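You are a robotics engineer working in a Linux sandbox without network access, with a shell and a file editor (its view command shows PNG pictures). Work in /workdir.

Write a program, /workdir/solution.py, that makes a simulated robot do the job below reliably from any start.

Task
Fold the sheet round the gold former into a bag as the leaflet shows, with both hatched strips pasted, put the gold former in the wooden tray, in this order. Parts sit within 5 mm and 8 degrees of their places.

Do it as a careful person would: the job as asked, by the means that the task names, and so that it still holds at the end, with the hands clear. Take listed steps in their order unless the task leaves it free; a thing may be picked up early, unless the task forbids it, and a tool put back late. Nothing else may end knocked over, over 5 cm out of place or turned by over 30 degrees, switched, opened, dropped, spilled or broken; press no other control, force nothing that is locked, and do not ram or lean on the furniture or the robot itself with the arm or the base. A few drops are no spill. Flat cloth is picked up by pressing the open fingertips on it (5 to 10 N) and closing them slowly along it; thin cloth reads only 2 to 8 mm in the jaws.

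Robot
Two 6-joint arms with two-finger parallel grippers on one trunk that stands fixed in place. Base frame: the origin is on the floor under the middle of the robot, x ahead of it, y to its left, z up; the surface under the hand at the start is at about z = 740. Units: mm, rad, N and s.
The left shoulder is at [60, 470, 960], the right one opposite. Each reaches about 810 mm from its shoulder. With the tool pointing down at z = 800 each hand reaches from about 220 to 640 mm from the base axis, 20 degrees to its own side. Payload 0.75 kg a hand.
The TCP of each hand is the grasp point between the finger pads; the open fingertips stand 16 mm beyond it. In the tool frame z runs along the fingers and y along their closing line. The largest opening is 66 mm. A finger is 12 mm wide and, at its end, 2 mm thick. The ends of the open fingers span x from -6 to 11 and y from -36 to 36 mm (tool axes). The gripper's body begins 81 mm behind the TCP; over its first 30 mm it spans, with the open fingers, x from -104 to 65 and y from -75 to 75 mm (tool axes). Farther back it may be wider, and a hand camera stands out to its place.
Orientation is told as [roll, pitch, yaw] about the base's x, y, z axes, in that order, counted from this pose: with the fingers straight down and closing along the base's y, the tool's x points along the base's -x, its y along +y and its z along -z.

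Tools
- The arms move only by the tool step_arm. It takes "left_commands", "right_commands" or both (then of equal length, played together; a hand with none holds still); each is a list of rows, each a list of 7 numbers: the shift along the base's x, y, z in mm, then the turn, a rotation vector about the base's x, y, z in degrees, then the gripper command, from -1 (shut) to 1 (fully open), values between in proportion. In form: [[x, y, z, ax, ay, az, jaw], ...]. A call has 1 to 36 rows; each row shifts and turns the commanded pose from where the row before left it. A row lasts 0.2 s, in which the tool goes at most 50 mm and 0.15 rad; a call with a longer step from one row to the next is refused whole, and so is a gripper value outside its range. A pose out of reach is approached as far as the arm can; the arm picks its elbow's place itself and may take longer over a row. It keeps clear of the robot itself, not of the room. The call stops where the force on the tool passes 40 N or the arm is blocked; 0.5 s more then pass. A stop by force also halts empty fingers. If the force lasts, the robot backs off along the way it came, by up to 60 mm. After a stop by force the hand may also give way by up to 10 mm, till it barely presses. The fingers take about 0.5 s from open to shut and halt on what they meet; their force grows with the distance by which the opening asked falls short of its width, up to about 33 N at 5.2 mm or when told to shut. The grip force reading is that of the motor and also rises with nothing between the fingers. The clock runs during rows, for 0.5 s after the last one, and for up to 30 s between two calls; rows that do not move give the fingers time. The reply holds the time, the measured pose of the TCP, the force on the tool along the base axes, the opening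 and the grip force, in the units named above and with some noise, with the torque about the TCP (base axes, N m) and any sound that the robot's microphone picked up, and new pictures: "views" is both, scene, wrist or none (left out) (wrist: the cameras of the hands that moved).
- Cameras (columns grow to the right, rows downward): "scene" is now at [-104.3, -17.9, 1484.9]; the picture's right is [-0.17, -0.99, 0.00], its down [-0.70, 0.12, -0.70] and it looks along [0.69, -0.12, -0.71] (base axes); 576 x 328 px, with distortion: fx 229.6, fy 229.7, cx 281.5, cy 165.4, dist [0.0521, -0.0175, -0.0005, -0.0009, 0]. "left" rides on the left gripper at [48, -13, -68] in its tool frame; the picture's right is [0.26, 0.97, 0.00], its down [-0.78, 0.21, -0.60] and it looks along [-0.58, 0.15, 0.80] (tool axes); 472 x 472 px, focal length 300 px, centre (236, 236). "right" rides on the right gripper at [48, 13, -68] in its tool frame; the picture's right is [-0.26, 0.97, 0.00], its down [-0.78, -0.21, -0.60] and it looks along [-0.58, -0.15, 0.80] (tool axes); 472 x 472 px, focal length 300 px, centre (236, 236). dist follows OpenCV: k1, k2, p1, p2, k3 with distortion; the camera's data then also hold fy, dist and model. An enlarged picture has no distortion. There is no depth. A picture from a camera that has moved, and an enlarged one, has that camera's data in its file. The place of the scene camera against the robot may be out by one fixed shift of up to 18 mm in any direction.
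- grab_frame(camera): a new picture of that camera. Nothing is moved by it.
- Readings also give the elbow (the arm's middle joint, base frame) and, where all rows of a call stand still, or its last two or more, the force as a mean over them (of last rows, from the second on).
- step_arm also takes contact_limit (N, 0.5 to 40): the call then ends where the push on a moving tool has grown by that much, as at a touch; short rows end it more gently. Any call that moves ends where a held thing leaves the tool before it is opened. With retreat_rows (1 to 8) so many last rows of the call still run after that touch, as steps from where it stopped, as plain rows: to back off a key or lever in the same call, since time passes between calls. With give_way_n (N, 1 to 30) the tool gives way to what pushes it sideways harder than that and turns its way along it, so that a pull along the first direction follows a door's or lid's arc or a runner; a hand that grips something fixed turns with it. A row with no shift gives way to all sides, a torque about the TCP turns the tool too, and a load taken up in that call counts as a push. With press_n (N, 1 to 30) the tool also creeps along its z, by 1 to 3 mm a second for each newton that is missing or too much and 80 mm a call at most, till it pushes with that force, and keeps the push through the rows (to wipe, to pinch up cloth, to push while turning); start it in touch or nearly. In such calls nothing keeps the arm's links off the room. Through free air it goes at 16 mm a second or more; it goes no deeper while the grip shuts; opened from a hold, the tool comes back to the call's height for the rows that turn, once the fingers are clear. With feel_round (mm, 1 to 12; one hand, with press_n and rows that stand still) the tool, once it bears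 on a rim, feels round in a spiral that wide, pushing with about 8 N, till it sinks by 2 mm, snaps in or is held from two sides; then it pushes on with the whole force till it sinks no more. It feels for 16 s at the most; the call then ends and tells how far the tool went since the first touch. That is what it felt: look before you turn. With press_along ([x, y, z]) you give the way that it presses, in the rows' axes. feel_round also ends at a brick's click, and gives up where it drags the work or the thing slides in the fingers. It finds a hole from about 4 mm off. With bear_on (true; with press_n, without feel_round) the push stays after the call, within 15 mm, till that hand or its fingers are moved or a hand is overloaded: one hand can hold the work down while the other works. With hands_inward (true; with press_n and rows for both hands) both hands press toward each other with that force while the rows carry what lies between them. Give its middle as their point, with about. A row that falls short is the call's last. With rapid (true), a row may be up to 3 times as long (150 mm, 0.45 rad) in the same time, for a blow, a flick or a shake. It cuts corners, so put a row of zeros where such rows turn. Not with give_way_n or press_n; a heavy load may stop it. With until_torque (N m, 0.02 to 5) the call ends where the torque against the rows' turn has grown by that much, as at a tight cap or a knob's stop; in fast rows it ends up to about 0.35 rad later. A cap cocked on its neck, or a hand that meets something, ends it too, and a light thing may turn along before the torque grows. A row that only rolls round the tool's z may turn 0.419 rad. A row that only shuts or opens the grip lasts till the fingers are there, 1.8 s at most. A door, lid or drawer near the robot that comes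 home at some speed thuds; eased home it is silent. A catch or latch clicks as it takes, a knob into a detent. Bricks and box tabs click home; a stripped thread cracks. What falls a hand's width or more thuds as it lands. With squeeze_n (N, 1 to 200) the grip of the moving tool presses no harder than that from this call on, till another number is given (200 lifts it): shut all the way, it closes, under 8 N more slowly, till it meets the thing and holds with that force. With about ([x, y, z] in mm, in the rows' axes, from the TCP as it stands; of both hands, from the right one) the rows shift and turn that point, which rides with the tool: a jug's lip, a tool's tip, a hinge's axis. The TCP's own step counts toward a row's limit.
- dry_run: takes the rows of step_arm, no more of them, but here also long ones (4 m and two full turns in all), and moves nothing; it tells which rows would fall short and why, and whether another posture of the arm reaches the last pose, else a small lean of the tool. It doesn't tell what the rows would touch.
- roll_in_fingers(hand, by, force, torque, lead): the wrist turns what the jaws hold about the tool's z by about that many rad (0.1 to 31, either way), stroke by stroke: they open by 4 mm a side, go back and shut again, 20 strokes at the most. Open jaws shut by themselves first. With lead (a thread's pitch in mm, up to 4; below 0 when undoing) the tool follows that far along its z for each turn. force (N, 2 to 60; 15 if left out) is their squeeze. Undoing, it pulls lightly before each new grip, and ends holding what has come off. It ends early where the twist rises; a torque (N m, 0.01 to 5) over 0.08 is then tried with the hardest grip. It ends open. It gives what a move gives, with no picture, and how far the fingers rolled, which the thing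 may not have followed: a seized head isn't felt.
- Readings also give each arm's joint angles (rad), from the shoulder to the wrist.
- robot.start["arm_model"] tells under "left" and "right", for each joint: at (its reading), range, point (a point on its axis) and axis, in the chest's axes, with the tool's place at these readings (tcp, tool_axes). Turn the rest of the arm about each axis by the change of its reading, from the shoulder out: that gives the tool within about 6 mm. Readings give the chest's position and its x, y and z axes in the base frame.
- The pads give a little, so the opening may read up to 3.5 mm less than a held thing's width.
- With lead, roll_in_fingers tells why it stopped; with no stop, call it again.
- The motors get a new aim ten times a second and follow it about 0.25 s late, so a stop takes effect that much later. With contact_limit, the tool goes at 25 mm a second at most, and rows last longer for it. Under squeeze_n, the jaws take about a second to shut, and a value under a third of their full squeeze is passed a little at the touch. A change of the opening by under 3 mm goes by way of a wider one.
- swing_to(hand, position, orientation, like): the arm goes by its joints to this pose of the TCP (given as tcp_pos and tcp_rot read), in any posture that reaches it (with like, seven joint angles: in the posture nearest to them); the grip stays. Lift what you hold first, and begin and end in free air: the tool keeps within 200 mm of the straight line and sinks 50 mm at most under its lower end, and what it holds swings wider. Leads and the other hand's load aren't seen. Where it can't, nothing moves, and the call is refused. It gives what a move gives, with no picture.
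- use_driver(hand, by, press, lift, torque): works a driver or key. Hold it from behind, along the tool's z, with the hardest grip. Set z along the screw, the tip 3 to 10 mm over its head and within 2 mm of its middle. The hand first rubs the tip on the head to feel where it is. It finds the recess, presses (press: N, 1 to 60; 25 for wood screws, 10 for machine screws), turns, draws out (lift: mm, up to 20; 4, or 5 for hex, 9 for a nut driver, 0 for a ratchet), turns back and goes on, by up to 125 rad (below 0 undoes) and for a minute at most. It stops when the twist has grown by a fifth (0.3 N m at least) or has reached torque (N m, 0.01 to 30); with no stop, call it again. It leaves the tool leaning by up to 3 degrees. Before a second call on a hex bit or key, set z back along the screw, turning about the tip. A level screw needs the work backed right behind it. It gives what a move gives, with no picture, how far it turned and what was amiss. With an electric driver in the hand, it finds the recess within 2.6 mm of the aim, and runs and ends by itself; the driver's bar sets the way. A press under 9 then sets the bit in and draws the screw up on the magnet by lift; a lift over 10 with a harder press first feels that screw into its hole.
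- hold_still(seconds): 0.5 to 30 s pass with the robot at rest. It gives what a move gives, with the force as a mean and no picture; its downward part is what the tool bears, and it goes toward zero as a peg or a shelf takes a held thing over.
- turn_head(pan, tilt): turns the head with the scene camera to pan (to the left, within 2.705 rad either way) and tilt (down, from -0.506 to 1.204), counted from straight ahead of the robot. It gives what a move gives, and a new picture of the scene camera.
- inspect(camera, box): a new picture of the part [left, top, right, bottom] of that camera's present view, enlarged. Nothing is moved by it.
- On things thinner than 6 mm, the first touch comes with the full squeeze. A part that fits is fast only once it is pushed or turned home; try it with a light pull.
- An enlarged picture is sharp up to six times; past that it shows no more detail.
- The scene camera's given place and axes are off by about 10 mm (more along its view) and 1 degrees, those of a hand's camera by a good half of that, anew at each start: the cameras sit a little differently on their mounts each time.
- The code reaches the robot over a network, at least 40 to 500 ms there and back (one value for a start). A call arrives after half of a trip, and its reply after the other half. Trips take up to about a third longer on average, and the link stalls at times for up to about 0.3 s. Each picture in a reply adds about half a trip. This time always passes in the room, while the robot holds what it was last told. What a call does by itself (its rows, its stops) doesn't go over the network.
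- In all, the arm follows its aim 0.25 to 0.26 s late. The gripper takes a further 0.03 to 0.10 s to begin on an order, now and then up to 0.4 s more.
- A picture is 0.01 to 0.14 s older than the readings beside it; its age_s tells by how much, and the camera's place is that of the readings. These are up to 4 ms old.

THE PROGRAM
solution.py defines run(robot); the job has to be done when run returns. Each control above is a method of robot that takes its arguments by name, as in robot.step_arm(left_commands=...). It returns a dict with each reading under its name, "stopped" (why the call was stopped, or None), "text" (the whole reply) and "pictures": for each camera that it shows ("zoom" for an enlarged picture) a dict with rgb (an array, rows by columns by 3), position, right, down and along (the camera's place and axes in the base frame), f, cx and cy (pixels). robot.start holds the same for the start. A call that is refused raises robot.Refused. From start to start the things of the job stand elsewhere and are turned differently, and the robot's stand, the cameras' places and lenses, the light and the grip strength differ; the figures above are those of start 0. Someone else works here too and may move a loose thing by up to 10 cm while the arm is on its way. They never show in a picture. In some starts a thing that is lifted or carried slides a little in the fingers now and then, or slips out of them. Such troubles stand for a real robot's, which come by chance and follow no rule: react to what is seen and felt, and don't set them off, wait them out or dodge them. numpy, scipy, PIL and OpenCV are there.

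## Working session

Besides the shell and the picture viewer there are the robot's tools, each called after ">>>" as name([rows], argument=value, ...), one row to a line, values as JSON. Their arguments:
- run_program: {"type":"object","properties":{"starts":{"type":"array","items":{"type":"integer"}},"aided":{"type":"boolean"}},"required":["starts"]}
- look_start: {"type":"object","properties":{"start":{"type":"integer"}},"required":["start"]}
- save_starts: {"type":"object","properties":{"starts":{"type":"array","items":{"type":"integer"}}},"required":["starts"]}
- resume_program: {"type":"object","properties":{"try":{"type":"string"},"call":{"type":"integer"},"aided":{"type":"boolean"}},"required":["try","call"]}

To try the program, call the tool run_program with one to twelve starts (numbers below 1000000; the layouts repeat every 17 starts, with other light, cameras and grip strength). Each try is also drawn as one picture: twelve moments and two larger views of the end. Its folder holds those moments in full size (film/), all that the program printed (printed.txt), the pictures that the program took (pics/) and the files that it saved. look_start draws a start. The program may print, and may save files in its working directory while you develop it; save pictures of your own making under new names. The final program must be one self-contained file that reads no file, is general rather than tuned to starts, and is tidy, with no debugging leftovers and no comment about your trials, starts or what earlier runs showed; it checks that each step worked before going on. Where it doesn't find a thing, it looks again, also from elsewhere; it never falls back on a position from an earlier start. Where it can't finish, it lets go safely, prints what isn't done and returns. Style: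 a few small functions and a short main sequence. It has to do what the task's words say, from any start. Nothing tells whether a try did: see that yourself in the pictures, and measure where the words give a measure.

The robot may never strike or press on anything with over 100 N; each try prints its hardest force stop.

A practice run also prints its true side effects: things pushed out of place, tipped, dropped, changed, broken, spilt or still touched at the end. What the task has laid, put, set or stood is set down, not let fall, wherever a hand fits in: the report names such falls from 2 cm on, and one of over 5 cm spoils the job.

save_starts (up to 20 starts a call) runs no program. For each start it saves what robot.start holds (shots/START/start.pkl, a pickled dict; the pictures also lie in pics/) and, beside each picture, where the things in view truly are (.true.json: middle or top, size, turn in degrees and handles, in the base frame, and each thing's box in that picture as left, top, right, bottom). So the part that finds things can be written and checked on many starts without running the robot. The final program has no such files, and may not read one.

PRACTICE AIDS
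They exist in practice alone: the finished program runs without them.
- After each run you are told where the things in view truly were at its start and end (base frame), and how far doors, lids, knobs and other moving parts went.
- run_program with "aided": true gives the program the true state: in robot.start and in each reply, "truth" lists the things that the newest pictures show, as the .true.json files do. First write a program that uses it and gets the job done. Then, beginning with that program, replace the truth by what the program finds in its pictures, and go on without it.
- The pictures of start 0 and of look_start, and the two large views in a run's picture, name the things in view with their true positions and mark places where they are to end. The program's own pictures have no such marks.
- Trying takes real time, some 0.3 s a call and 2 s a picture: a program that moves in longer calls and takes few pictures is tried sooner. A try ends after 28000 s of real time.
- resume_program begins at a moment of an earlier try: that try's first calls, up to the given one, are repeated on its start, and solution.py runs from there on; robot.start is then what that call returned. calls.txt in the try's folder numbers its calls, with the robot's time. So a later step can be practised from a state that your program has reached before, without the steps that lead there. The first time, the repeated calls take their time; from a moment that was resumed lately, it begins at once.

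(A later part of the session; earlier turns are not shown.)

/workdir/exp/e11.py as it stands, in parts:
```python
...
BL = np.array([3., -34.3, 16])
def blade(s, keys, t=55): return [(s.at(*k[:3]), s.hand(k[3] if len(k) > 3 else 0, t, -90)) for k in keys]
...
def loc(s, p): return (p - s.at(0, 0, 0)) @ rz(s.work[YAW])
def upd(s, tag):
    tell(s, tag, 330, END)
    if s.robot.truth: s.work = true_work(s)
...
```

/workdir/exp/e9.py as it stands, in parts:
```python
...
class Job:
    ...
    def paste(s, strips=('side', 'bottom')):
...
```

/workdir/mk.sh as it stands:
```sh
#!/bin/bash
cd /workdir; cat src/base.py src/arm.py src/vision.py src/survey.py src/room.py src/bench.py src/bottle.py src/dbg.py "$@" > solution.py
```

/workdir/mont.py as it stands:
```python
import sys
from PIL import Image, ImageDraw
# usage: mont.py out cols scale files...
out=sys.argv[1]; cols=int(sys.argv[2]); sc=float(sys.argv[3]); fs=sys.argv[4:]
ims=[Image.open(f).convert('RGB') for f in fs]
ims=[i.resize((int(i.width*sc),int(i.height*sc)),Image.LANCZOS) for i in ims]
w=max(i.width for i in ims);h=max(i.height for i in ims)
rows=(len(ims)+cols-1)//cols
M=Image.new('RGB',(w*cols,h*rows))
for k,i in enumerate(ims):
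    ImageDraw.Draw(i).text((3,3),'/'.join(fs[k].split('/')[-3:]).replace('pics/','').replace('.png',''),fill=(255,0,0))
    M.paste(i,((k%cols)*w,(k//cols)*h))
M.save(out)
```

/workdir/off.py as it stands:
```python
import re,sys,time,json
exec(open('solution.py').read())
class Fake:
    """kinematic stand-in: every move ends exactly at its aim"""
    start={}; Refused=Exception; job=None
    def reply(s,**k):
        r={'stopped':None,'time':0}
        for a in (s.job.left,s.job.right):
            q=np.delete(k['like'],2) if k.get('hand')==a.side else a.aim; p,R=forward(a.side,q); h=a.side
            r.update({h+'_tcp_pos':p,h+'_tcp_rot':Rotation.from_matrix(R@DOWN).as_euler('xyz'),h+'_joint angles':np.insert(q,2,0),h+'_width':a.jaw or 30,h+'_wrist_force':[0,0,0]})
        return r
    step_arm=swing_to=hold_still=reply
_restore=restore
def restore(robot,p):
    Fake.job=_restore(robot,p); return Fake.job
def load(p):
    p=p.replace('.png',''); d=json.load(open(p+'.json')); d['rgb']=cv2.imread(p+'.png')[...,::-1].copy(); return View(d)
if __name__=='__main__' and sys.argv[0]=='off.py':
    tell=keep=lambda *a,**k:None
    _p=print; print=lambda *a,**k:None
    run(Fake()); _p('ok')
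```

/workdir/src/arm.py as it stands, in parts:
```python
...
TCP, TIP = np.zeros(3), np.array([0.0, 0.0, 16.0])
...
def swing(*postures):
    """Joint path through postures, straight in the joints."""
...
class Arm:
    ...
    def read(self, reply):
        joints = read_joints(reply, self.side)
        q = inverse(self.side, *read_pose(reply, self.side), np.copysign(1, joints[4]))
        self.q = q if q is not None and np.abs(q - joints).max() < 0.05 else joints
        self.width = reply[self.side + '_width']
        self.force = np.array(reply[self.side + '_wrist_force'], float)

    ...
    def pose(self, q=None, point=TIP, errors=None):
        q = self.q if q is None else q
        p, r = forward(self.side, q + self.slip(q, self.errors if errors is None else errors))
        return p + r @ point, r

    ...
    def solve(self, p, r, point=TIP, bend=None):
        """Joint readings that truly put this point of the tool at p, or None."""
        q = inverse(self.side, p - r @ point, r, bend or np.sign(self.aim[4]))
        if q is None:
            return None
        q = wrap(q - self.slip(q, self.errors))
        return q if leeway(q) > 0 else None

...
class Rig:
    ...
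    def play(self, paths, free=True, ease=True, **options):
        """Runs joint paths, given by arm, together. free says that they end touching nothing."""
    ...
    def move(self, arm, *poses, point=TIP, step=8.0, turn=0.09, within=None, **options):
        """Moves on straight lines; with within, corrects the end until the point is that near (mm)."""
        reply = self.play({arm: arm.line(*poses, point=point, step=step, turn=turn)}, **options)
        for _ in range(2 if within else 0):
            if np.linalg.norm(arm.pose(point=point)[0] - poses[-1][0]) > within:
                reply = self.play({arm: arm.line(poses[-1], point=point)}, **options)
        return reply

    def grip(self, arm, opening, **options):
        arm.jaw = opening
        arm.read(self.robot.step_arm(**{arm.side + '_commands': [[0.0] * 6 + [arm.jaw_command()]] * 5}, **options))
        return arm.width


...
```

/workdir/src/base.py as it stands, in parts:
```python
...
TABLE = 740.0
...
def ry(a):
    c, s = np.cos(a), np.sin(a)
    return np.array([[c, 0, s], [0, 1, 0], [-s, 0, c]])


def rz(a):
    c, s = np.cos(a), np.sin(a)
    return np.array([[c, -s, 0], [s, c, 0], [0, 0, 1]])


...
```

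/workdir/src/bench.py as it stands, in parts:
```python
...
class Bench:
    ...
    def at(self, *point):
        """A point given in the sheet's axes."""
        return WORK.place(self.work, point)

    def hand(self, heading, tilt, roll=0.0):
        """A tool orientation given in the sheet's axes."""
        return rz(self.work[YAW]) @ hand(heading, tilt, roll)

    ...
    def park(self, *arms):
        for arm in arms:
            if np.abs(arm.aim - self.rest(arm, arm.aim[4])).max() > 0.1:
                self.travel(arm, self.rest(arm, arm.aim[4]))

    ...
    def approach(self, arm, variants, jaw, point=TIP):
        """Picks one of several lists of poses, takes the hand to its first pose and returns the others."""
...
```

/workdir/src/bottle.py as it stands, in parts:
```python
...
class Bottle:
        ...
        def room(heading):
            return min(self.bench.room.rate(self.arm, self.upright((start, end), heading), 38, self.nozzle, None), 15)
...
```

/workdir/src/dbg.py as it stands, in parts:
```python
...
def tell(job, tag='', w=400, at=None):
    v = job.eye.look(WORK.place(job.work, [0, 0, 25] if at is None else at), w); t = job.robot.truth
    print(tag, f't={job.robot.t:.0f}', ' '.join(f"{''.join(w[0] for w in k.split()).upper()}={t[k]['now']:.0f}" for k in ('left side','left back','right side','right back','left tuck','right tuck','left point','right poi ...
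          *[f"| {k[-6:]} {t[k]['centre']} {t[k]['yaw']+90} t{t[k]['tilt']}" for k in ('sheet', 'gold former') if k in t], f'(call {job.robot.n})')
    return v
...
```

>>> resume_program(try="039_start0", call=131, aided=true)

```text
start 0: the program ran to its end; ended at 496 s after 43 calls; force stops 0; side effects: bg former is still touched; picture: runs/042_start0/film.png
truly, at the start (base frame, mm): white scored sheet middle [352.0, 237.0, 740.0], turned -88.0 degrees; gold former middle [386.0, 238.0, 765.0], turned -88.0 degrees; tray top [466.0, -188.0, 745.0], turned -100.0 degrees; white scored sheet right point flap middle [262.0, 106.0, 759.0], turned to -0.0 degrees (shut 90.0, open 0.0); white scored sheet right back flap middle [358.0, 108.0, 760.0], turned to 6.4 degrees (shut 90.0, open 0.0); paste bottle middle [430.0, 430.0, 821.0], turned -90.0 degrees; white scored sheet right tuck flap middle [263.0, 158.0, 746.0], turned to -0.0 degrees (shut 90.0, open 0.0); white scored sheet right side flap middle [357.0, 162.0, 746.0], turned to 11.4 degrees (shut 90.0, open 0.0); white scored sheet left back flap middle [348.0, 365.0, 760.0], turned to 6.4 degrees (shut 90.0, open 0.0); white scored sheet left point flap middle [251.0, 359.0, 759.0], turned to -0.0 degrees (shut 90.0, open 0.0); white scored sheet left side flap middle [351.0, 311.0, 745.0], turned to 11.4 degrees (shut 90.0, open 0.0); white scored sheet left tuck flap middle [257.0, 307.0, 745.0], turned to -0.0 degrees (shut 90.0, open 0.0); white scored sheet bottom flap middle [250.0, 233.0, 748.0], turned to 19.9 degrees (shut 90.0, open 0.0); wooden tray middle [466.0, -188.0, 750.0], turned -100.0 degrees
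truly, at the end (base frame, mm): white scored sheet middle [414.0, 68.0, 742.0], turned -170.0 degrees; gold former middle [420.0, 35.0, 766.0], turned -170.0 degrees; tray top [466.0, -188.0, 745.0], turned -100.0 degrees; white scored sheet left tuck flap middle [446.0, 167.0, 769.0], turned to -0.3 degrees (shut 90.0, open 0.0); white scored sheet left point flap middle [420.0, 150.0, 777.0], turned to 89.1 degrees (shut 90.0, open 0.0); white scored sheet bottom flap middle [399.0, 148.0, 766.0], turned to 89.6 degrees (shut 90.0, open 0.0); white scored sheet right point flap middle [379.0, 143.0, 779.0], turned to 89.1 degrees (shut 90.0, open 0.0); white scored sheet right tuck flap middle [364.0, 139.0, 769.0], turned to 88.8 degrees (shut 90.0, open 0.0); white scored sheet left back flap middle [433.0, 70.0, 792.0], turned to 89.8 degrees (shut 90.0, open 0.0); white scored sheet right back flap middle [396.0, 63.0, 793.0], turned to 90.3 degrees (shut 90.0, open 0.0); white scored sheet right side flap middle [366.0, 57.0, 768.0], turned to 90.6 degrees (shut 90.0, open 0.0); white scored sheet left side flap middle [463.0, 75.0, 767.0], turned to 91.0 degrees (shut 90.0, open 0.0); wooden tray middle [466.0, -188.0, 750.0], turned -100.0 degrees; paste bottle middle [428.0, 430.0, 821.0], turned -90.0 degrees; leaflet middle [763.0, 179.0, 873.0], turned -92.0 degrees; finished printed bag middle [810.0, -180.0, 820.0], turned -98.0 degrees
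truly, parts that move: white scored sheet right point flap turns from 90 (shut) to 0 (open) degrees: -0 at the start, -0 to 90.6 on the way, 89.1 at the end; white scored sheet right back flap turns from 90 (shut) to 0 (open) degrees: 6.4 at the start, 6.4 to 90.5 on the way, 90.3 at the end; white scored sheet right tuck flap turns from 90 (shut) to 0 (open) degrees: -0 at the start, -0 to 89.9 on the way, 88.8 at the end; white scored sheet right side flap turns from 90 (shut) to 0 (open) degrees: 11.4 at the start, 11.4 to 90.6 on the way, 90.6 at the end; white scored sheet left back flap turns from 90 (shut) to 0 (open) degrees: 6.4 at the start, 6.4 to 89.8 on the way, 89.8 at the end; white scored sheet left point flap turns from 90 (shut) to 0 (open) degrees: -0 at the start, -0 to 91.7 on the way, 89.1 at the end; white scored sheet left side flap turns from 90 (shut) to 0 (open) degrees: 11.4 at the start, 11.4 to 91.2 on the way, 91 at the end; white scored sheet left tuck flap turns from 90 (shut) to 0 (open) degrees: -0 at the start, -0.3 to 11.9 on the way, -0.3 at the end
carried t=409 LS=91 LB=90 RS=90 RB=90 LT=-0 RT=-0 LP=0 RP=0 B=16 | sheet [418.0, 72.0, 741.0] -81.0 t0 | former [423.0, 38.0, 765.0] -81.0 t0 (call 134)
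LT in t=423 LS=91 LB=90 RS=90 RB=90 LT=3 RT=-0 LP=0 RP=0 B=16 | sheet [403.0, 79.0, 741.0] -79.0 t0 | former [409.0, 46.0, 766.0] -79.0 t0 (call 139)
    17 [-54.4  56.1  31.3] [-6.3 -7.8  3.4] [ 3.3 -6.4  0.4] [-80.1   0.4  25.3]
LT out t=426 LS=91 LB=90 RS=90 RB=90 LT=3 RT=-0 LP=0 RP=0 B=16 | sheet [412.0, 72.0, 741.0] -80.0 t0 | former [418.0, 39.0, 765.0] -80.0 t0 (call 141)
RT in t=435 LS=91 LB=90 RS=90 RB=90 LT=-0 RT=90 LP=0 RP=0 B=17 | sheet [415.0, 68.0, 741.0] -80.0 t0 | former [421.0, 35.0, 765.0] -80.0 t0 (call 145)
    17 [-81.  -45.8  25.8] [-21.7  -5.9   8.7] [12.4 -1.6  3.1] [-80.5   3.   23.7]
RT out t=437 LS=91 LB=90 RS=90 RB=90 LT=-0 RT=84 LP=0 RP=0 B=17 | sheet [413.0, 69.0, 741.0] -79.0 t0 | former [419.0, 36.0, 765.0] -79.0 t0 (call 147)
LP in t=448 LS=91 LB=90 RS=90 RB=90 LT=-0 RT=55 LP=92 RP=0 B=17 | sheet [415.0, 68.0, 742.0] -80.0 t1 | former [421.0, 35.0, 766.0] -80.0 t1 (call 152)
    17 [-82.2  26.1  45.9] [-18.2  -7.8   4. ] [11.2 -0.6 -0.6] [-80.7   3.1  23.8]
LP out t=450 LS=91 LB=90 RS=90 RB=90 LT=-0 RT=54 LP=81 RP=0 B=17 | sheet [415.0, 68.0, 742.0] -80.0 t1 | former [420.0, 36.0, 766.0] -80.0 t1 (call 154)
RP in t=457 LS=91 LB=90 RS=91 RB=90 LT=-0 RT=90 LP=81 RP=91 B=17 | sheet [416.0, 67.0, 742.0] -80.0 t1 | former [422.0, 34.0, 766.0] -80.0 t1 (call 158)
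    17 [-81.7 -23.8  46. ] [-20.7  -5.4   6.3] [10.   7.6  1.1] [-80.4   3.6  23.4]
RP out t=459 LS=91 LB=90 RS=91 RB=90 LT=-0 RT=84 LP=81 RP=79 B=17 | sheet [414.0, 68.0, 742.0] -80.0 t1 | former [420.0, 35.0, 766.0] -80.0 t1 (call 160)
KEPT points call 162 t 463.5
B in t=479 LS=91 LB=90 RS=91 RB=90 LT=-0 RT=89 LP=89 RP=89 B=90 | sheet [417.0, 66.0, 742.0] -80.0 t1 | former [422.0, 33.0, 766.0] -80.0 t1 (call 168)
    14 [-84.8   0.8  31.8] [-16.6  -6.3   4. ] [11.9 -4.3  1.2] [-81.1   2.5  23.3]
B out t=481 LS=91 LB=90 RS=91 RB=90 LT=-0 RT=89 LP=89 RP=89 B=90 | sheet [414.0, 68.0, 742.0] -80.0 t1 | former [420.0, 35.0, 766.0] -80.0 t1 (call 170)
end t=494 LS=91 LB=90 RS=91 RB=90 LT=-0 RT=89 LP=89 RP=89 B=90 | sheet [414.0, 68.0, 742.0] -80.0 t1 | former [420.0, 35.0, 766.0] -80.0 t1 (call 173)
KEPT closed call 174 t 495.8
```

```bash
cd /workdir && head -6 runs/042_start0/printed.txt | sed 's/LS=.*LT=/LT=/; s/| former.*//'; python mont.py pics/m1.png 4 0.9 $(ls runs/042_start0/pics/*left.png | tail -4) $(ls runs/042_start0/pics/*zoom.png | tail -4)
```

```text
carried t=409 LT=-0 RT=-0 LP=0 RP=0 B=16 | sheet [418.0, 72.0, 741.0] -81.0 t0 
LT in t=423 LT=3 RT=-0 LP=0 RP=0 B=16 | sheet [403.0, 79.0, 741.0] -79.0 t0 
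    17 [-54.4  56.1  31.3] [-6.3 -7.8  3.4] [ 3.3 -6.4  0.4] [-80.1   0.4  25.3]
LT out t=426 LT=3 RT=-0 LP=0 RP=0 B=16 | sheet [412.0, 72.0, 741.0] -80.0 t0 
RT in t=435 LT=-0 RT=90 LP=0 RP=0 B=17 | sheet [415.0, 68.0, 741.0] -80.0 t0 
    17 [-81.  -45.8  25.8] [-21.7  -5.9   8.7] [12.4 -1.6  3.1] [-80.5   3.   23.7]
```

View /workdir/pics/m1.png

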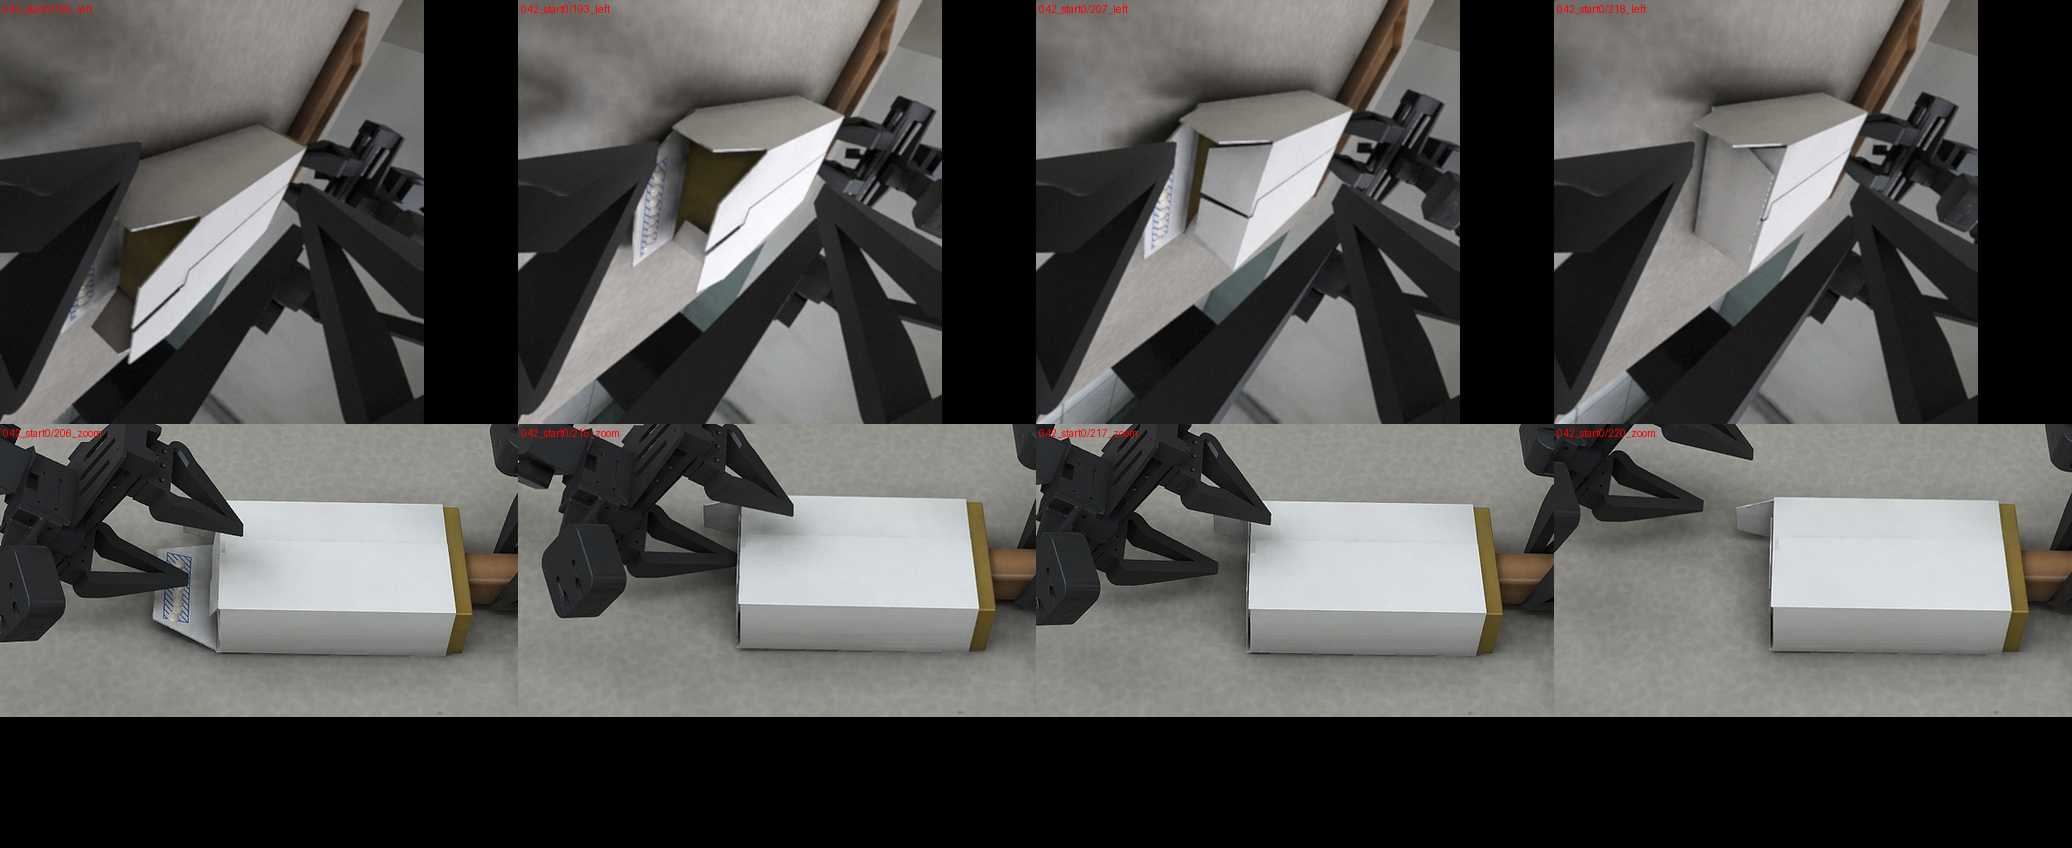

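```bash
cd /workdir
cat > exp/r.py <<'E'
def run(robot):
    s = restore(robot, '/workdir/runs/042_start0/closed.pkl'); L = s.left; R = s.right; R.push = 0 * Z
    p, r = R.pose(point=TCP); rear = s.at(-80, 0, 0); F = rz(s.work[YAW]); pl = (p - rear) @ F; rl = F.T @ r
    def held(o, F): return (o + F @ pl, F @ rl)
    F1 = F @ ry(-np.radians(6)); s.move(R, held(rear, F1), point=TCP, free=False); tell(s, 'tilted', 500)
    s.move(L, *blade(s, [(-120, 0, 70), (-68, 0, 64), (-68, 0, 55)]), point=BL, free=False, ease=False)
    L.push = -4 * Z; s.move(L, *blade(s, [(-68, 0, 54)]), point=BL, free=False, ease=False); print(loc(s, L.pose(point=BL)[0]), L.force)
    for d in (40, 120, 180):
        s.move(R, held(rear + d * F1[:, 0], F1), point=TCP, free=False); tell(s, 'drawn', 600); print(loc(s, L.pose(point=BL)[0]), L.force, R.force)
    L.push = 0 * Z; s.move(L, *blade(s, [(-80, 0, 90)]), point=BL); s.park(L)
    c = rear + 180 * F1[:, 0] + 113.7 * F[:, 0]; c[2] = TABLE + 27; T = np.r_[s.room.tray[:2], TABLE + 27]
    ps = []
    for k in np.linspace(0, 1, 7):
        G = rz(s.work[YAW] + k * (s.room.tray[2] - np.pi - s.work[YAW])); ps.append(held(c + (T - c) * min(1, 2 * k) - 113.7 * G[:, 0], G))
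    s.move(R, *ps, point=TCP, within=2); tell(s, 'over', 800)
    s.move(R, (ps[-1][0] - 24 * Z, ps[-1][1]), point=TCP, step=4, free=False); tell(s, 'down', 800); s.grip(R, 50); s.park(R); s.robot.hold_still(seconds=20); tell(s, 'end', 800)
E
./mk.sh exp/e10.py exp/e11.py exp/r.py && python off.py
```

```text
Traceback (most recent call last):
  File "/workdir/off.py", line 21, in <module>
    run(Fake()); _p('ok')
    ~~~^^^^^^^^
  File "<string>", line 1244, in run
  File "<string>", line 272, in move
  File "<string>", line 193, in line
Trouble: the right arm does not reach [ 373. -170.  793.]
```

```bash
cd /workdir && python - <<'E'
s=open('/workdir/exp/r.py').read()
s=s.replace("R.push = 0 * Z\n    p, r","R.push = 0 * Z\n    s.grip(R, 45); s.move(R, (s.at(122, 0, 26), s.hand(180, 10)), point=TCP, within=1.5); s.grip(R, 0); upd(s, 'regrip')\n    p, r")
open('/workdir/exp/r.py','w').write(s)
E
./mk.sh exp/e10.py exp/e11.py exp/r.py && python off.py
```

```text
ok
```

>>> resume_program(try="042_start0", call=174, aided=true)

```text
start 0: the program ran to its end; ended at 572 s after 27 calls; force stops 0; side effects: none; picture: runs/043_start0/film.png
truly, at the start (base frame, mm): white scored sheet middle [352.0, 237.0, 740.0], turned -88.0 degrees; gold former middle [386.0, 238.0, 765.0], turned -88.0 degrees; tray top [466.0, -188.0, 745.0], turned -100.0 degrees; white scored sheet right point flap middle [262.0, 106.0, 759.0], turned to -0.0 degrees (shut 90.0, open 0.0); white scored sheet right back flap middle [358.0, 108.0, 760.0], turned to 6.4 degrees (shut 90.0, open 0.0); paste bottle middle [430.0, 430.0, 821.0], turned -90.0 degrees; white scored sheet right tuck flap middle [263.0, 158.0, 746.0], turned to -0.0 degrees (shut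 90.0, open 0.0); white scored sheet right side flap middle [357.0, 162.0, 746.0], turned to 11.4 degrees (shut 90.0, open 0.0); white scored sheet left back flap middle [348.0, 365.0, 760.0], turned to 6.4 degrees (shut 90.0, open 0.0); white scored sheet left point flap middle [251.0, 359.0, 759.0], turned to -0.0 degrees (shut 90.0, open 0.0); white scored sheet left side flap middle [351.0, 311.0, 745.0], turned to 11.4 degrees (shut 90.0, open 0.0); white scored sheet left tuck flap middle [257.0, 307.0, 745.0], turned to -0.0 degrees (shut 90.0, open 0.0); white scored sheet bottom flap middle [250.0, 233.0, 748.0], turned to 19.9 degrees (shut 90.0, open 0.0); wooden tray middle [466.0, -188.0, 750.0], turned -100.0 degrees
truly, at the end (base frame, mm): gold former middle [469.0, -186.0, 771.0], turned 79.0 degrees; paste bottle middle [428.0, 430.0, 821.0], turned -90.0 degrees; white scored sheet left side flap middle [490.0, -240.0, 772.0], turned to 91.0 degrees (shut 90.0, open 0.0); white scored sheet left back flap middle [496.0, -210.0, 796.0], turned to 89.8 degrees (shut 90.0, open 0.0); white scored sheet left tuck flap middle [582.0, -259.0, 773.0], turned to -0.2 degrees (shut 90.0, open 0.0); white scored sheet right back flap middle [504.0, -173.0, 798.0], turned to 90.3 degrees (shut 90.0, open 0.0)
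truly, parts that move: white scored sheet right point flap turns from 90 (shut) to 0 (open) degrees: -0 at the start, -0 to 90.6 on the way, 89.1 at the end; white scored sheet right back flap turns from 90 (shut) to 0 (open) degrees: 6.4 at the start, 6.4 to 90.5 on the way, 90.3 at the end; white scored sheet right tuck flap turns from 90 (shut) to 0 (open) degrees: -0 at the start, -0 to 89.9 on the way, 88.8 at the end; white scored sheet right side flap turns from 90 (shut) to 0 (open) degrees: 11.4 at the start, 11.4 to 90.6 on the way, 90.6 at the end; white scored sheet left back flap turns from 90 (shut) to 0 (open) degrees: 6.4 at the start, 6.4 to 89.8 on the way, 89.8 at the end; white scored sheet left point flap turns from 90 (shut) to 0 (open) degrees: -0 at the start, -0 to 91.7 on the way, 89.1 at the end; white scored sheet left side flap turns from 90 (shut) to 0 (open) degrees: 11.4 at the start, 11.4 to 91 on the way, 91 at the end; white scored sheet left tuck flap turns from 90 (shut) to 0 (open) degrees: -0 at the start, -0.3 to -0 on the way, -0.2 at the end
regrip t=505 LS=91 LB=90 RS=91 RB=90 LT=-0 RT=89 LP=89 RP=89 B=90 | sheet [414.0, 68.0, 741.0] -79.0 t0 | former [420.0, 36.0, 765.0] -79.0 t0 (call 180)
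tilted t=507 LS=91 LB=90 RS=91 RB=90 LT=-0 RT=89 LP=89 RP=89 B=90 | sheet [415.0, 69.0, 748.0] -79.0 t5 | former [420.0, 39.0, 776.0] -79.0 t5 (call 182)
[-69.3   0.9  53.4] [ 0.1 -0.8  7.2]
drawn t=515 LS=91 LB=90 RS=91 RB=90 LT=-0 RT=89 LP=89 RP=89 B=90 | sheet [421.0, 30.0, 748.0] -79.0 t5 | former [426.0, 0.0, 776.0] -79.0 t5 (call 186)
[-70.1  -0.2  49.9] [ 0.3 -0.8  3.6] [10.9  9.8 -2.7]
drawn t=518 LS=91 LB=90 RS=91 RB=90 LT=-0 RT=89 LP=89 RP=89 B=90 | sheet [437.0, -50.0, 755.0] -80.0 t8 | former [443.0, -79.0, 784.0] -80.0 t8 (call 188)
[-70.7  -0.8  49. ] [0.5 0.3 3.9] [-4.7 -2.4 -2.5]
drawn t=521 LS=91 LB=90 RS=91 RB=90 LT=-0 RT=89 LP=89 RP=89 B=90 | sheet [448.0, -106.0, 762.0] -79.0 t7 | former [454.0, -135.0, 791.0] -79.0 t7 (call 190)
[-71.2  -1.2  48.3] [-0.5  0.4  2.9] [ 7.4  5.2 -0.4]
over t=539 LS=91 LB=90 RS=91 RB=90 LT=-0 RT=89 LP=89 RP=89 B=90 | sheet [501.0, -193.0, 765.0] 169.0 t1 | former [470.0, -186.0, 791.0] 169.0 t1 (call 195)
down t=542 LS=91 LB=90 RS=91 RB=90 LT=-0 RT=89 LP=89 RP=89 B=90 | sheet [501.0, -193.0, 765.0] 169.0 t1 | former [469.0, -185.0, 771.0] 169.0 t1 (call 197)
end t=572 LS=91 LB=90 RS=91 RB=90 LT=-0 RT=89 LP=89 RP=89 B=90 | sheet [501.0, -193.0, 765.0] 169.0 t1 | former [469.0, -186.0, 771.0] 169.0 t1 (call 201)
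```

```bash
cd /workdir && python mont.py pics/m1.png 3 0.8 $(ls runs/043_start0/pics/*zoom.png | tail -6)
```

```text
(no output)
```

View /workdir/pics/m1.png

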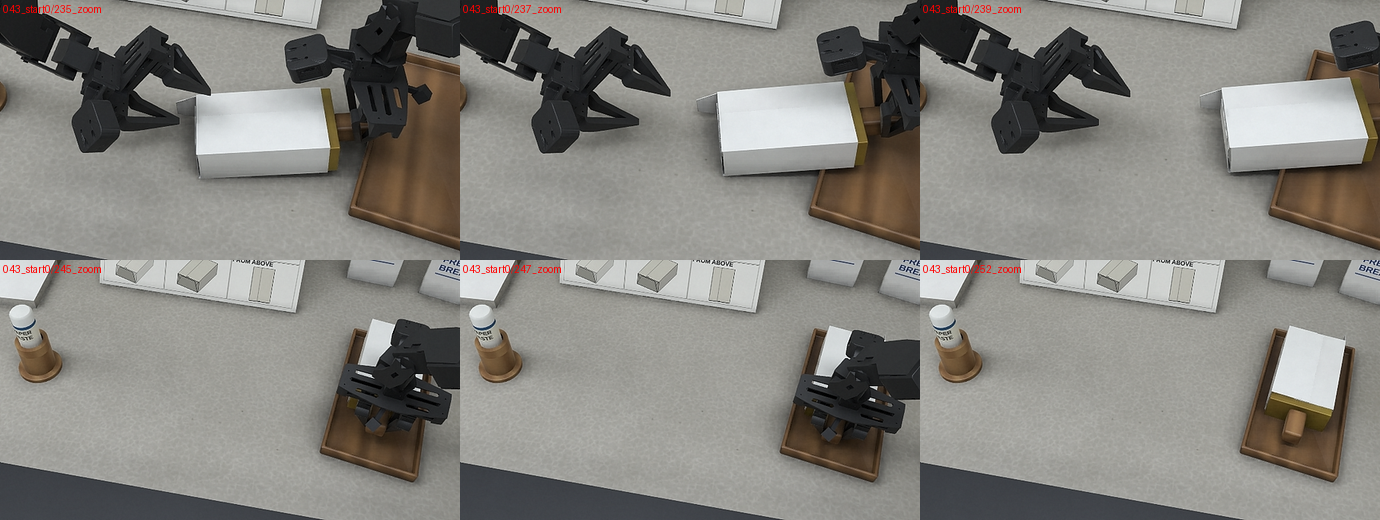

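```bash
cd /workdir
cat > exp/r.py <<'E'
def run(robot):
    s = restore(robot, '/workdir/runs/042_start0/closed.pkl'); L = s.left; R = s.right; R.push = 0 * Z
    s.grip(R, 45); s.move(R, (s.at(122, 0, 26), s.hand(180, 10)), point=TCP, within=1.5); s.grip(R, 0); upd(s, 'regrip')
    p, r = R.pose(point=TCP); rear = s.at(-80, 0, 0); F = rz(s.work[YAW]); pl = (p - rear) @ F; rl = F.T @ r
    def held(o, F): return (o + F @ pl, F @ rl)
    F1 = F @ ry(-np.radians(6)); s.move(R, held(rear, F1), point=TCP, free=False); tell(s, 'tilted', 500)
    s.move(L, *blade(s, [(-120, 0, 70)]), point=BL)
    for v, f, ds in ((-42, 8, (20, 45)), (0, 6, (110, 180))):
        L.push = 0 * Z; p = loc(s, L.pose(point=BL)[0])
        s.move(L, *blade(s, [(p[0], p[1], 66), (-68, v, 64), (-68, v, 55)]), point=BL, free=False, ease=False)
        L.push = -f * Z; s.move(L, *blade(s, [(-68, v, 53)]), point=BL, free=False, ease=False); print(loc(s, L.pose(point=BL)[0]), L.force)
        for d in ds:
            s.move(R, held(rear + d * F1[:, 0], F1), point=TCP, free=False); tell(s, 'drawn', 600); print(loc(s, L.pose(point=BL)[0]), L.force, R.force)
    L.push = 0 * Z; s.move(L, *blade(s, [(-80, 0, 90)]), point=BL); tell(s, 'free', 600)
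E
./mk.sh exp/e10.py exp/e11.py exp/r.py && python off.py
```

```text
ok
```

>>> resume_program(try="042_start0", call=174, aided=true)

```text
start 0: the program ran to its end; ended at 531 s after 23 calls; force stops 0; side effects: bg former is still touched; picture: runs/044_start0/film.png
truly, at the start (base frame, mm): white scored sheet middle [352.0, 237.0, 740.0], turned -88.0 degrees; gold former middle [386.0, 238.0, 765.0], turned -88.0 degrees; tray top [466.0, -188.0, 745.0], turned -100.0 degrees; white scored sheet right point flap middle [262.0, 106.0, 759.0], turned to -0.0 degrees (shut 90.0, open 0.0); white scored sheet right back flap middle [358.0, 108.0, 760.0], turned to 6.4 degrees (shut 90.0, open 0.0); paste bottle middle [430.0, 430.0, 821.0], turned -90.0 degrees; white scored sheet right tuck flap middle [263.0, 158.0, 746.0], turned to -0.0 degrees (shut 90.0, open 0.0); white scored sheet right side flap middle [357.0, 162.0, 746.0], turned to 11.4 degrees (shut 90.0, open 0.0); white scored sheet left back flap middle [348.0, 365.0, 760.0], turned to 6.4 degrees (shut 90.0, open 0.0); white scored sheet left point flap middle [251.0, 359.0, 759.0], turned to -0.0 degrees (shut 90.0, open 0.0); white scored sheet left side flap middle [351.0, 311.0, 745.0], turned to 11.4 degrees (shut 90.0, open 0.0); white scored sheet left tuck flap middle [257.0, 307.0, 745.0], turned to -0.0 degrees (shut 90.0, open 0.0); white scored sheet bottom flap middle [250.0, 233.0, 748.0], turned to 19.9 degrees (shut 90.0, open 0.0); wooden tray middle [466.0, -188.0, 750.0], turned -100.0 degrees
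truly, at the end (base frame, mm): white scored sheet middle [449.0, -107.0, 762.0], turned -170.0 degrees; gold former middle [454.0, -137.0, 791.0], turned -170.0 degrees; wooden tray middle [466.0, -188.0, 750.0], turned -100.0 degrees; white scored sheet left back flap middle [467.0, -100.0, 812.0], turned to 89.8 degrees (shut 90.0, open 0.0); white scored sheet right back flap middle [430.0, -106.0, 813.0], turned to 90.3 degrees (shut 90.0, open 0.0); white scored sheet right side flap middle [400.0, -114.0, 788.0], turned to 90.6 degrees (shut 90.0, open 0.0); white scored sheet left side flap middle [498.0, -97.0, 788.0], turned to 91.0 degrees (shut 90.0, open 0.0); white scored sheet right point flap middle [414.0, -28.0, 789.0], turned to 89.1 degrees (shut 90.0, open 0.0); white scored sheet left point flap middle [456.0, -21.0, 788.0], turned to 89.1 degrees (shut 90.0, open 0.0); white scored sheet left tuck flap middle [482.0, -6.0, 778.0], turned to -0.3 degrees (shut 90.0, open 0.0); white scored sheet bottom flap middle [435.0, -25.0, 776.0], turned to 89.6 degrees (shut 90.0, open 0.0); white scored sheet right tuck flap middle [400.0, -33.0, 779.0], turned to 88.8 degrees (shut 90.0, open 0.0); paste bottle middle [428.0, 430.0, 821.0], turned -90.0 degrees; finished printed bag middle [780.0, -330.0, 820.0], turned -107.0 degrees; finished printed bag middle [810.0, -180.0, 820.0], turned -98.0 degrees; leaflet middle [763.0, 179.0, 873.0], turned -92.0 degrees
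truly, parts that move: white scored sheet right point flap turns from 90 (shut) to 0 (open) degrees: -0 at the start, -0 to 89.1 on the way, 89.1 at the end; white scored sheet right back flap turns from 90 (shut) to 0 (open) degrees: 6.4 at the start, 6.4 to 90.3 on the way, 90.3 at the end; white scored sheet right tuck flap turns from 90 (shut) to 0 (open) degrees: -0 at the start, -0 to 88.8 on the way, 88.8 at the end; white scored sheet right side flap turns from 90 (shut) to 0 (open) degrees: 11.4 at the start, 11.4 to 90.6 on the way, 90.6 at the end; white scored sheet left back flap turns from 90 (shut) to 0 (open) degrees: 6.4 at the start, 6.4 to 89.8 on the way, 89.8 at the end; white scored sheet left point flap turns from 90 (shut) to 0 (open) degrees: -0 at the start, -0 to 89.1 on the way, 89.1 at the end; white scored sheet left side flap turns from 90 (shut) to 0 (open) degrees: 11.4 at the start, 11.4 to 91 on the way, 91 at the end; white scored sheet left tuck flap turns from 90 (shut) to 0 (open) degrees: -0 at the start, -0.3 to -0 on the way, -0.3 at the end
regrip t=505 LS=91 LB=90 RS=91 RB=90 LT=-0 RT=89 LP=89 RP=89 B=90 | sheet [414.0, 68.0, 741.0] -79.0 t0 | former [420.0, 36.0, 765.0] -79.0 t0 (call 180)
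tilted t=507 LS=91 LB=90 RS=91 RB=90 LT=-0 RT=89 LP=89 RP=89 B=90 | sheet [414.0, 67.0, 748.0] -79.0 t5 | former [420.0, 37.0, 776.0] -79.0 t5 (call 182)
[-67.9 -40.4  53.5] [ 1.3  0.7 10.6]
drawn t=516 LS=91 LB=90 RS=91 RB=90 LT=-0 RT=89 LP=89 RP=89 B=90 | sheet [415.0, 55.0, 748.0] -80.0 t5 | former [420.0, 25.0, 776.0] -80.0 t5 (call 187)
[-67.6 -41.7  52.6] [ 0.3 -2.   8.1] [ 5.6  9.3 -2.6]
drawn t=518 LS=91 LB=90 RS=91 RB=90 LT=-0 RT=89 LP=89 RP=89 B=90 | sheet [423.0, 26.0, 749.0] -80.0 t6 | former [428.0, -5.0, 777.0] -80.0 t6 (call 189)
[-70.4 -43.5  46.3] [ 0.7 -0.3  2.4] [-2.5 -0.9 -2.4]
[-68.9  -1.   47.3] [ 1.6 -1.4  4. ]
drawn t=525 LS=91 LB=90 RS=91 RB=90 LT=-0 RT=89 LP=89 RP=89 B=90 | sheet [435.0, -38.0, 755.0] -80.0 t6 | former [440.0, -68.0, 783.0] -80.0 t6 (call 193)
[-69.7  -1.6  46.3] [ 1.2 -0.5  4. ] [9.5 6.4 0.1]
drawn t=528 LS=91 LB=90 RS=91 RB=90 LT=-0 RT=89 LP=89 RP=89 B=90 | sheet [450.0, -107.0, 763.0] -80.0 t6 | former [454.0, -137.0, 791.0] -80.0 t6 (call 195)
[-70.1  -1.8  45.4] [ 0.7 -0.5  3.4] [ 7.5  5.5 -3.1]
free t=531 LS=91 LB=90 RS=91 RB=90 LT=-0 RT=89 LP=89 RP=89 B=90 | sheet [449.0, -107.0, 762.0] -80.0 t6 | former [454.0, -137.0, 791.0] -80.0 t6 (call 197)
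```

```bash
cd /workdir
cat > exp/r.py <<'E'
def run(robot):
    s = restore(robot, '/workdir/runs/042_start0/closed.pkl'); L = s.left; R = s.right; R.push = 0 * Z
    s.grip(R, 50); s.park(R)
    ps = s.approach(R, [[(s.at(126, 0, z), s.hand(180, 33, 180)) for z in (80, 27)]], 55, TCP); s.move(R, ps[0], point=TCP, within=1.5); s.grip(R, 0); upd(s, 'regrip')
    p, r = R.pose(point=TCP); rear = s.at(-80, 0, 0); F = rz(s.work[YAW]); pl = (p - rear) @ F; rl = F.T @ r
    def held(o, F): return (o + F @ pl, F @ rl)
    F1 = F @ ry(-np.radians(6)); s.move(R, held(rear, F1), point=TCP, free=False); tell(s, 'tilted', 500)
    p, r = R.pose(point=TCP); F2 = r @ rl.T; o = p - F2 @ pl; at = lambda u, v, z: o + F2 @ [u + 80, v, z]
    HK = np.array([8., 0, 16]); h = s.hand(-15, 35); L.jaw = 0
    s.move(L, *blade(s, [(-135, 30, 120)]), point=BL); s.rig.play({L: swing(L.aim, L.solve(at(40, 0, 110), h, HK))})
    s.move(L, (at(86.5, 0, 62), h), point=HK, within=1.5); s.move(L, (at(86.5, 0, 49), h), point=HK, step=4, free=False, ease=False)
    L.push = -2 * Z; s.move(L, (at(86.5, 0, 48), h), point=HK, free=False, ease=False, views='wrist'); print((L.pose(point=HK)[0] - at(0, 0, 0)) @ F2, L.force @ F); tell(s, 'hooked', 400, (80, 0, 50))
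    for d in (8, 25, 90, 150, 185):
        s.move(R, held(rear + d * F1[:, 0], F1), point=TCP, free=False, ease=False); tell(s, 'drawn', 500, (80, 0, 50)); print((L.pose(point=HK)[0] - at(0, 0, 0)) @ F2, L.force @ F, R.force @ F)
    L.push = 0 * Z; s.move(L, (at(86.5, 0, 92), h), point=HK); tell(s, 'free', 600)
E
./mk.sh exp/e10.py exp/e11.py exp/r.py && python off.py
```

```text
ok
```

>>> resume_program(try="042_start0", call=174, aided=true)

```text
start 0: the program ran to its end; ended at 554 s after 29 calls; force stops 0; side effects: bg former is still touched; picture: runs/045_start0/film.png
truly, at the start (base frame, mm): white scored sheet middle [352.0, 237.0, 740.0], turned -88.0 degrees; gold former middle [386.0, 238.0, 765.0], turned -88.0 degrees; tray top [466.0, -188.0, 745.0], turned -100.0 degrees; white scored sheet right point flap middle [262.0, 106.0, 759.0], turned to -0.0 degrees (shut 90.0, open 0.0); white scored sheet right back flap middle [358.0, 108.0, 760.0], turned to 6.4 degrees (shut 90.0, open 0.0); paste bottle middle [430.0, 430.0, 821.0], turned -90.0 degrees; white scored sheet right tuck flap middle [263.0, 158.0, 746.0], turned to -0.0 degrees (shut 90.0, open 0.0); white scored sheet right side flap middle [357.0, 162.0, 746.0], turned to 11.4 degrees (shut 90.0, open 0.0); white scored sheet left back flap middle [348.0, 365.0, 760.0], turned to 6.4 degrees (shut 90.0, open 0.0); white scored sheet left point flap middle [251.0, 359.0, 759.0], turned to -0.0 degrees (shut 90.0, open 0.0); white scored sheet left side flap middle [351.0, 311.0, 745.0], turned to 11.4 degrees (shut 90.0, open 0.0); white scored sheet left tuck flap middle [257.0, 307.0, 745.0], turned to -0.0 degrees (shut 90.0, open 0.0); white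 scored sheet bottom flap middle [250.0, 233.0, 748.0], turned to 19.9 degrees (shut 90.0, open 0.0); wooden tray middle [466.0, -188.0, 750.0], turned -100.0 degrees
truly, at the end (base frame, mm): white scored sheet middle [423.0, 21.0, 750.0], turned -169.0 degrees; gold former middle [454.0, -142.0, 794.0], turned -169.0 degrees; white scored sheet left back flap middle [441.0, 29.0, 799.0], turned to 89.8 degrees (shut 90.0, open 0.0); wooden tray middle [466.0, -188.0, 750.0], turned -100.0 degrees; white scored sheet right back flap middle [404.0, 22.0, 801.0], turned to 90.3 degrees (shut 90.0, open 0.0); white scored sheet left side flap middle [472.0, 32.0, 775.0], turned to 91.0 degrees (shut 90.0, open 0.0); white scored sheet right side flap middle [374.0, 13.0, 776.0], turned to 90.6 degrees (shut 90.0, open 0.0); white scored sheet bottom flap middle [407.0, 103.0, 763.0], turned to 89.6 degrees (shut 90.0, open 0.0); white scored sheet left tuck flap middle [454.0, 123.0, 764.0], turned to -0.3 degrees (shut 90.0, open 0.0); finished printed bag middle [780.0, -330.0, 820.0], turned -107.0 degrees; finished printed bag middle [810.0, -180.0, 820.0], turned -98.0 degrees; leaflet middle [763.0, 179.0, 873.0], turned -92.0 degrees; paste bottle middle [428.0, 430.0, 821.0], turned -90.0 degrees
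truly, parts that move: white scored sheet right point flap turns from 90 (shut) to 0 (open) degrees: -0 at the start, -0 to 89.1 on the way, 89.1 at the end; white scored sheet right back flap turns from 90 (shut) to 0 (open) degrees: 6.4 at the start, 6.4 to 90.3 on the way, 90.3 at the end; white scored sheet right tuck flap turns from 90 (shut) to 0 (open) degrees: -0 at the start, -0 to 88.8 on the way, 88.8 at the end; white scored sheet right side flap turns from 90 (shut) to 0 (open) degrees: 11.4 at the start, 11.4 to 90.6 on the way, 90.6 at the end; white scored sheet left back flap turns from 90 (shut) to 0 (open) degrees: 6.4 at the start, 6.4 to 89.8 on the way, 89.8 at the end; white scored sheet left point flap turns from 90 (shut) to 0 (open) degrees: -0 at the start, -0 to 89.1 on the way, 89.1 at the end; white scored sheet left side flap turns from 90 (shut) to 0 (open) degrees: 11.4 at the start, 11.4 to 91 on the way, 91 at the end; white scored sheet left tuck flap turns from 90 (shut) to 0 (open) degrees: -0 at the start, -0.3 to -0 on the way, -0.3 at the end
regrip t=520 LS=91 LB=90 RS=91 RB=90 LT=-0 RT=89 LP=89 RP=89 B=90 | sheet [414.0, 68.0, 741.0] -79.0 t0 | former [420.0, 36.0, 765.0] -79.0 t0 (call 182)
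tilted t=522 LS=91 LB=90 RS=91 RB=90 LT=-0 RT=89 LP=89 RP=89 B=90 | sheet [415.0, 67.0, 748.0] -79.0 t5 | former [421.0, 37.0, 776.0] -79.0 t5 (call 184)
[88.6  0.6 51.5] [-10.5  -7.3   6.9]
hooked t=541 LS=91 LB=90 RS=91 RB=90 LT=-0 RT=89 LP=89 RP=89 B=90 | sheet [416.0, 67.0, 749.0] -79.0 t6 | former [422.0, 37.0, 776.0] -79.0 t6 (call 191)
drawn t=542 LS=91 LB=90 RS=91 RB=90 LT=-0 RT=89 LP=89 RP=89 B=90 | sheet [414.0, 63.0, 748.0] -79.0 t5 | former [420.0, 33.0, 775.0] -79.0 t5 (call 193)
[89.3 -1.6 49.8] [-7.8 -5.2  6.3] [-7.2  8.3 -8.3]
drawn t=544 LS=91 LB=90 RS=91 RB=90 LT=-0 RT=89 LP=89 RP=89 B=90 | sheet [411.0, 55.0, 748.0] -79.0 t6 | former [417.0, 23.0, 776.0] -79.0 t6 (call 195)
[92.6 -5.3 50.1] [ 1.2 -2.9  4.6] [-13.7  12.4  -9.5]
drawn t=547 LS=91 LB=90 RS=91 RB=90 LT=-0 RT=89 LP=89 RP=89 B=90 | sheet [413.0, 56.0, 749.0] -79.0 t6 | former [432.0, -41.0, 783.0] -79.0 t6 (call 197)
[92.2 -3.7 50.4] [ 1.8 -1.6  5. ] [-12.   10.4 -11.2]
drawn t=549 LS=91 LB=90 RS=91 RB=90 LT=-0 RT=89 LP=89 RP=89 B=90 | sheet [412.0, 54.0, 749.0] -79.0 t6 | former [442.0, -98.0, 789.0] -79.0 t6 (call 199)
[93.3 -4.8 50.6] [ 1.6 -3.8  5.6] [-11.9  11.9 -10.2]
drawn t=552 LS=91 LB=90 RS=91 RB=90 LT=-0 RT=89 LP=89 RP=89 B=90 | sheet [419.0, 26.0, 749.0] -79.0 t6 | former [451.0, -137.0, 793.0] -79.0 t7 (call 201)
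[92.2 -1.3 50.5] [ 3.3 -1.   5.5] [-7.   6.9 -9.8]
free t=554 LS=91 LB=90 RS=91 RB=90 LT=-0 RT=89 LP=89 RP=89 B=90 | sheet [423.0, 21.0, 750.0] -79.0 t7 | former [454.0, -142.0, 794.0] -79.0 t7 (call 203)
```

```bash
cd /workdir && python mont.py pics/m1.png 3 0.8 $(ls runs/045_start0/pics/*zoom.png | tail -7 | sed 2d)
```

```text
(no output)
```

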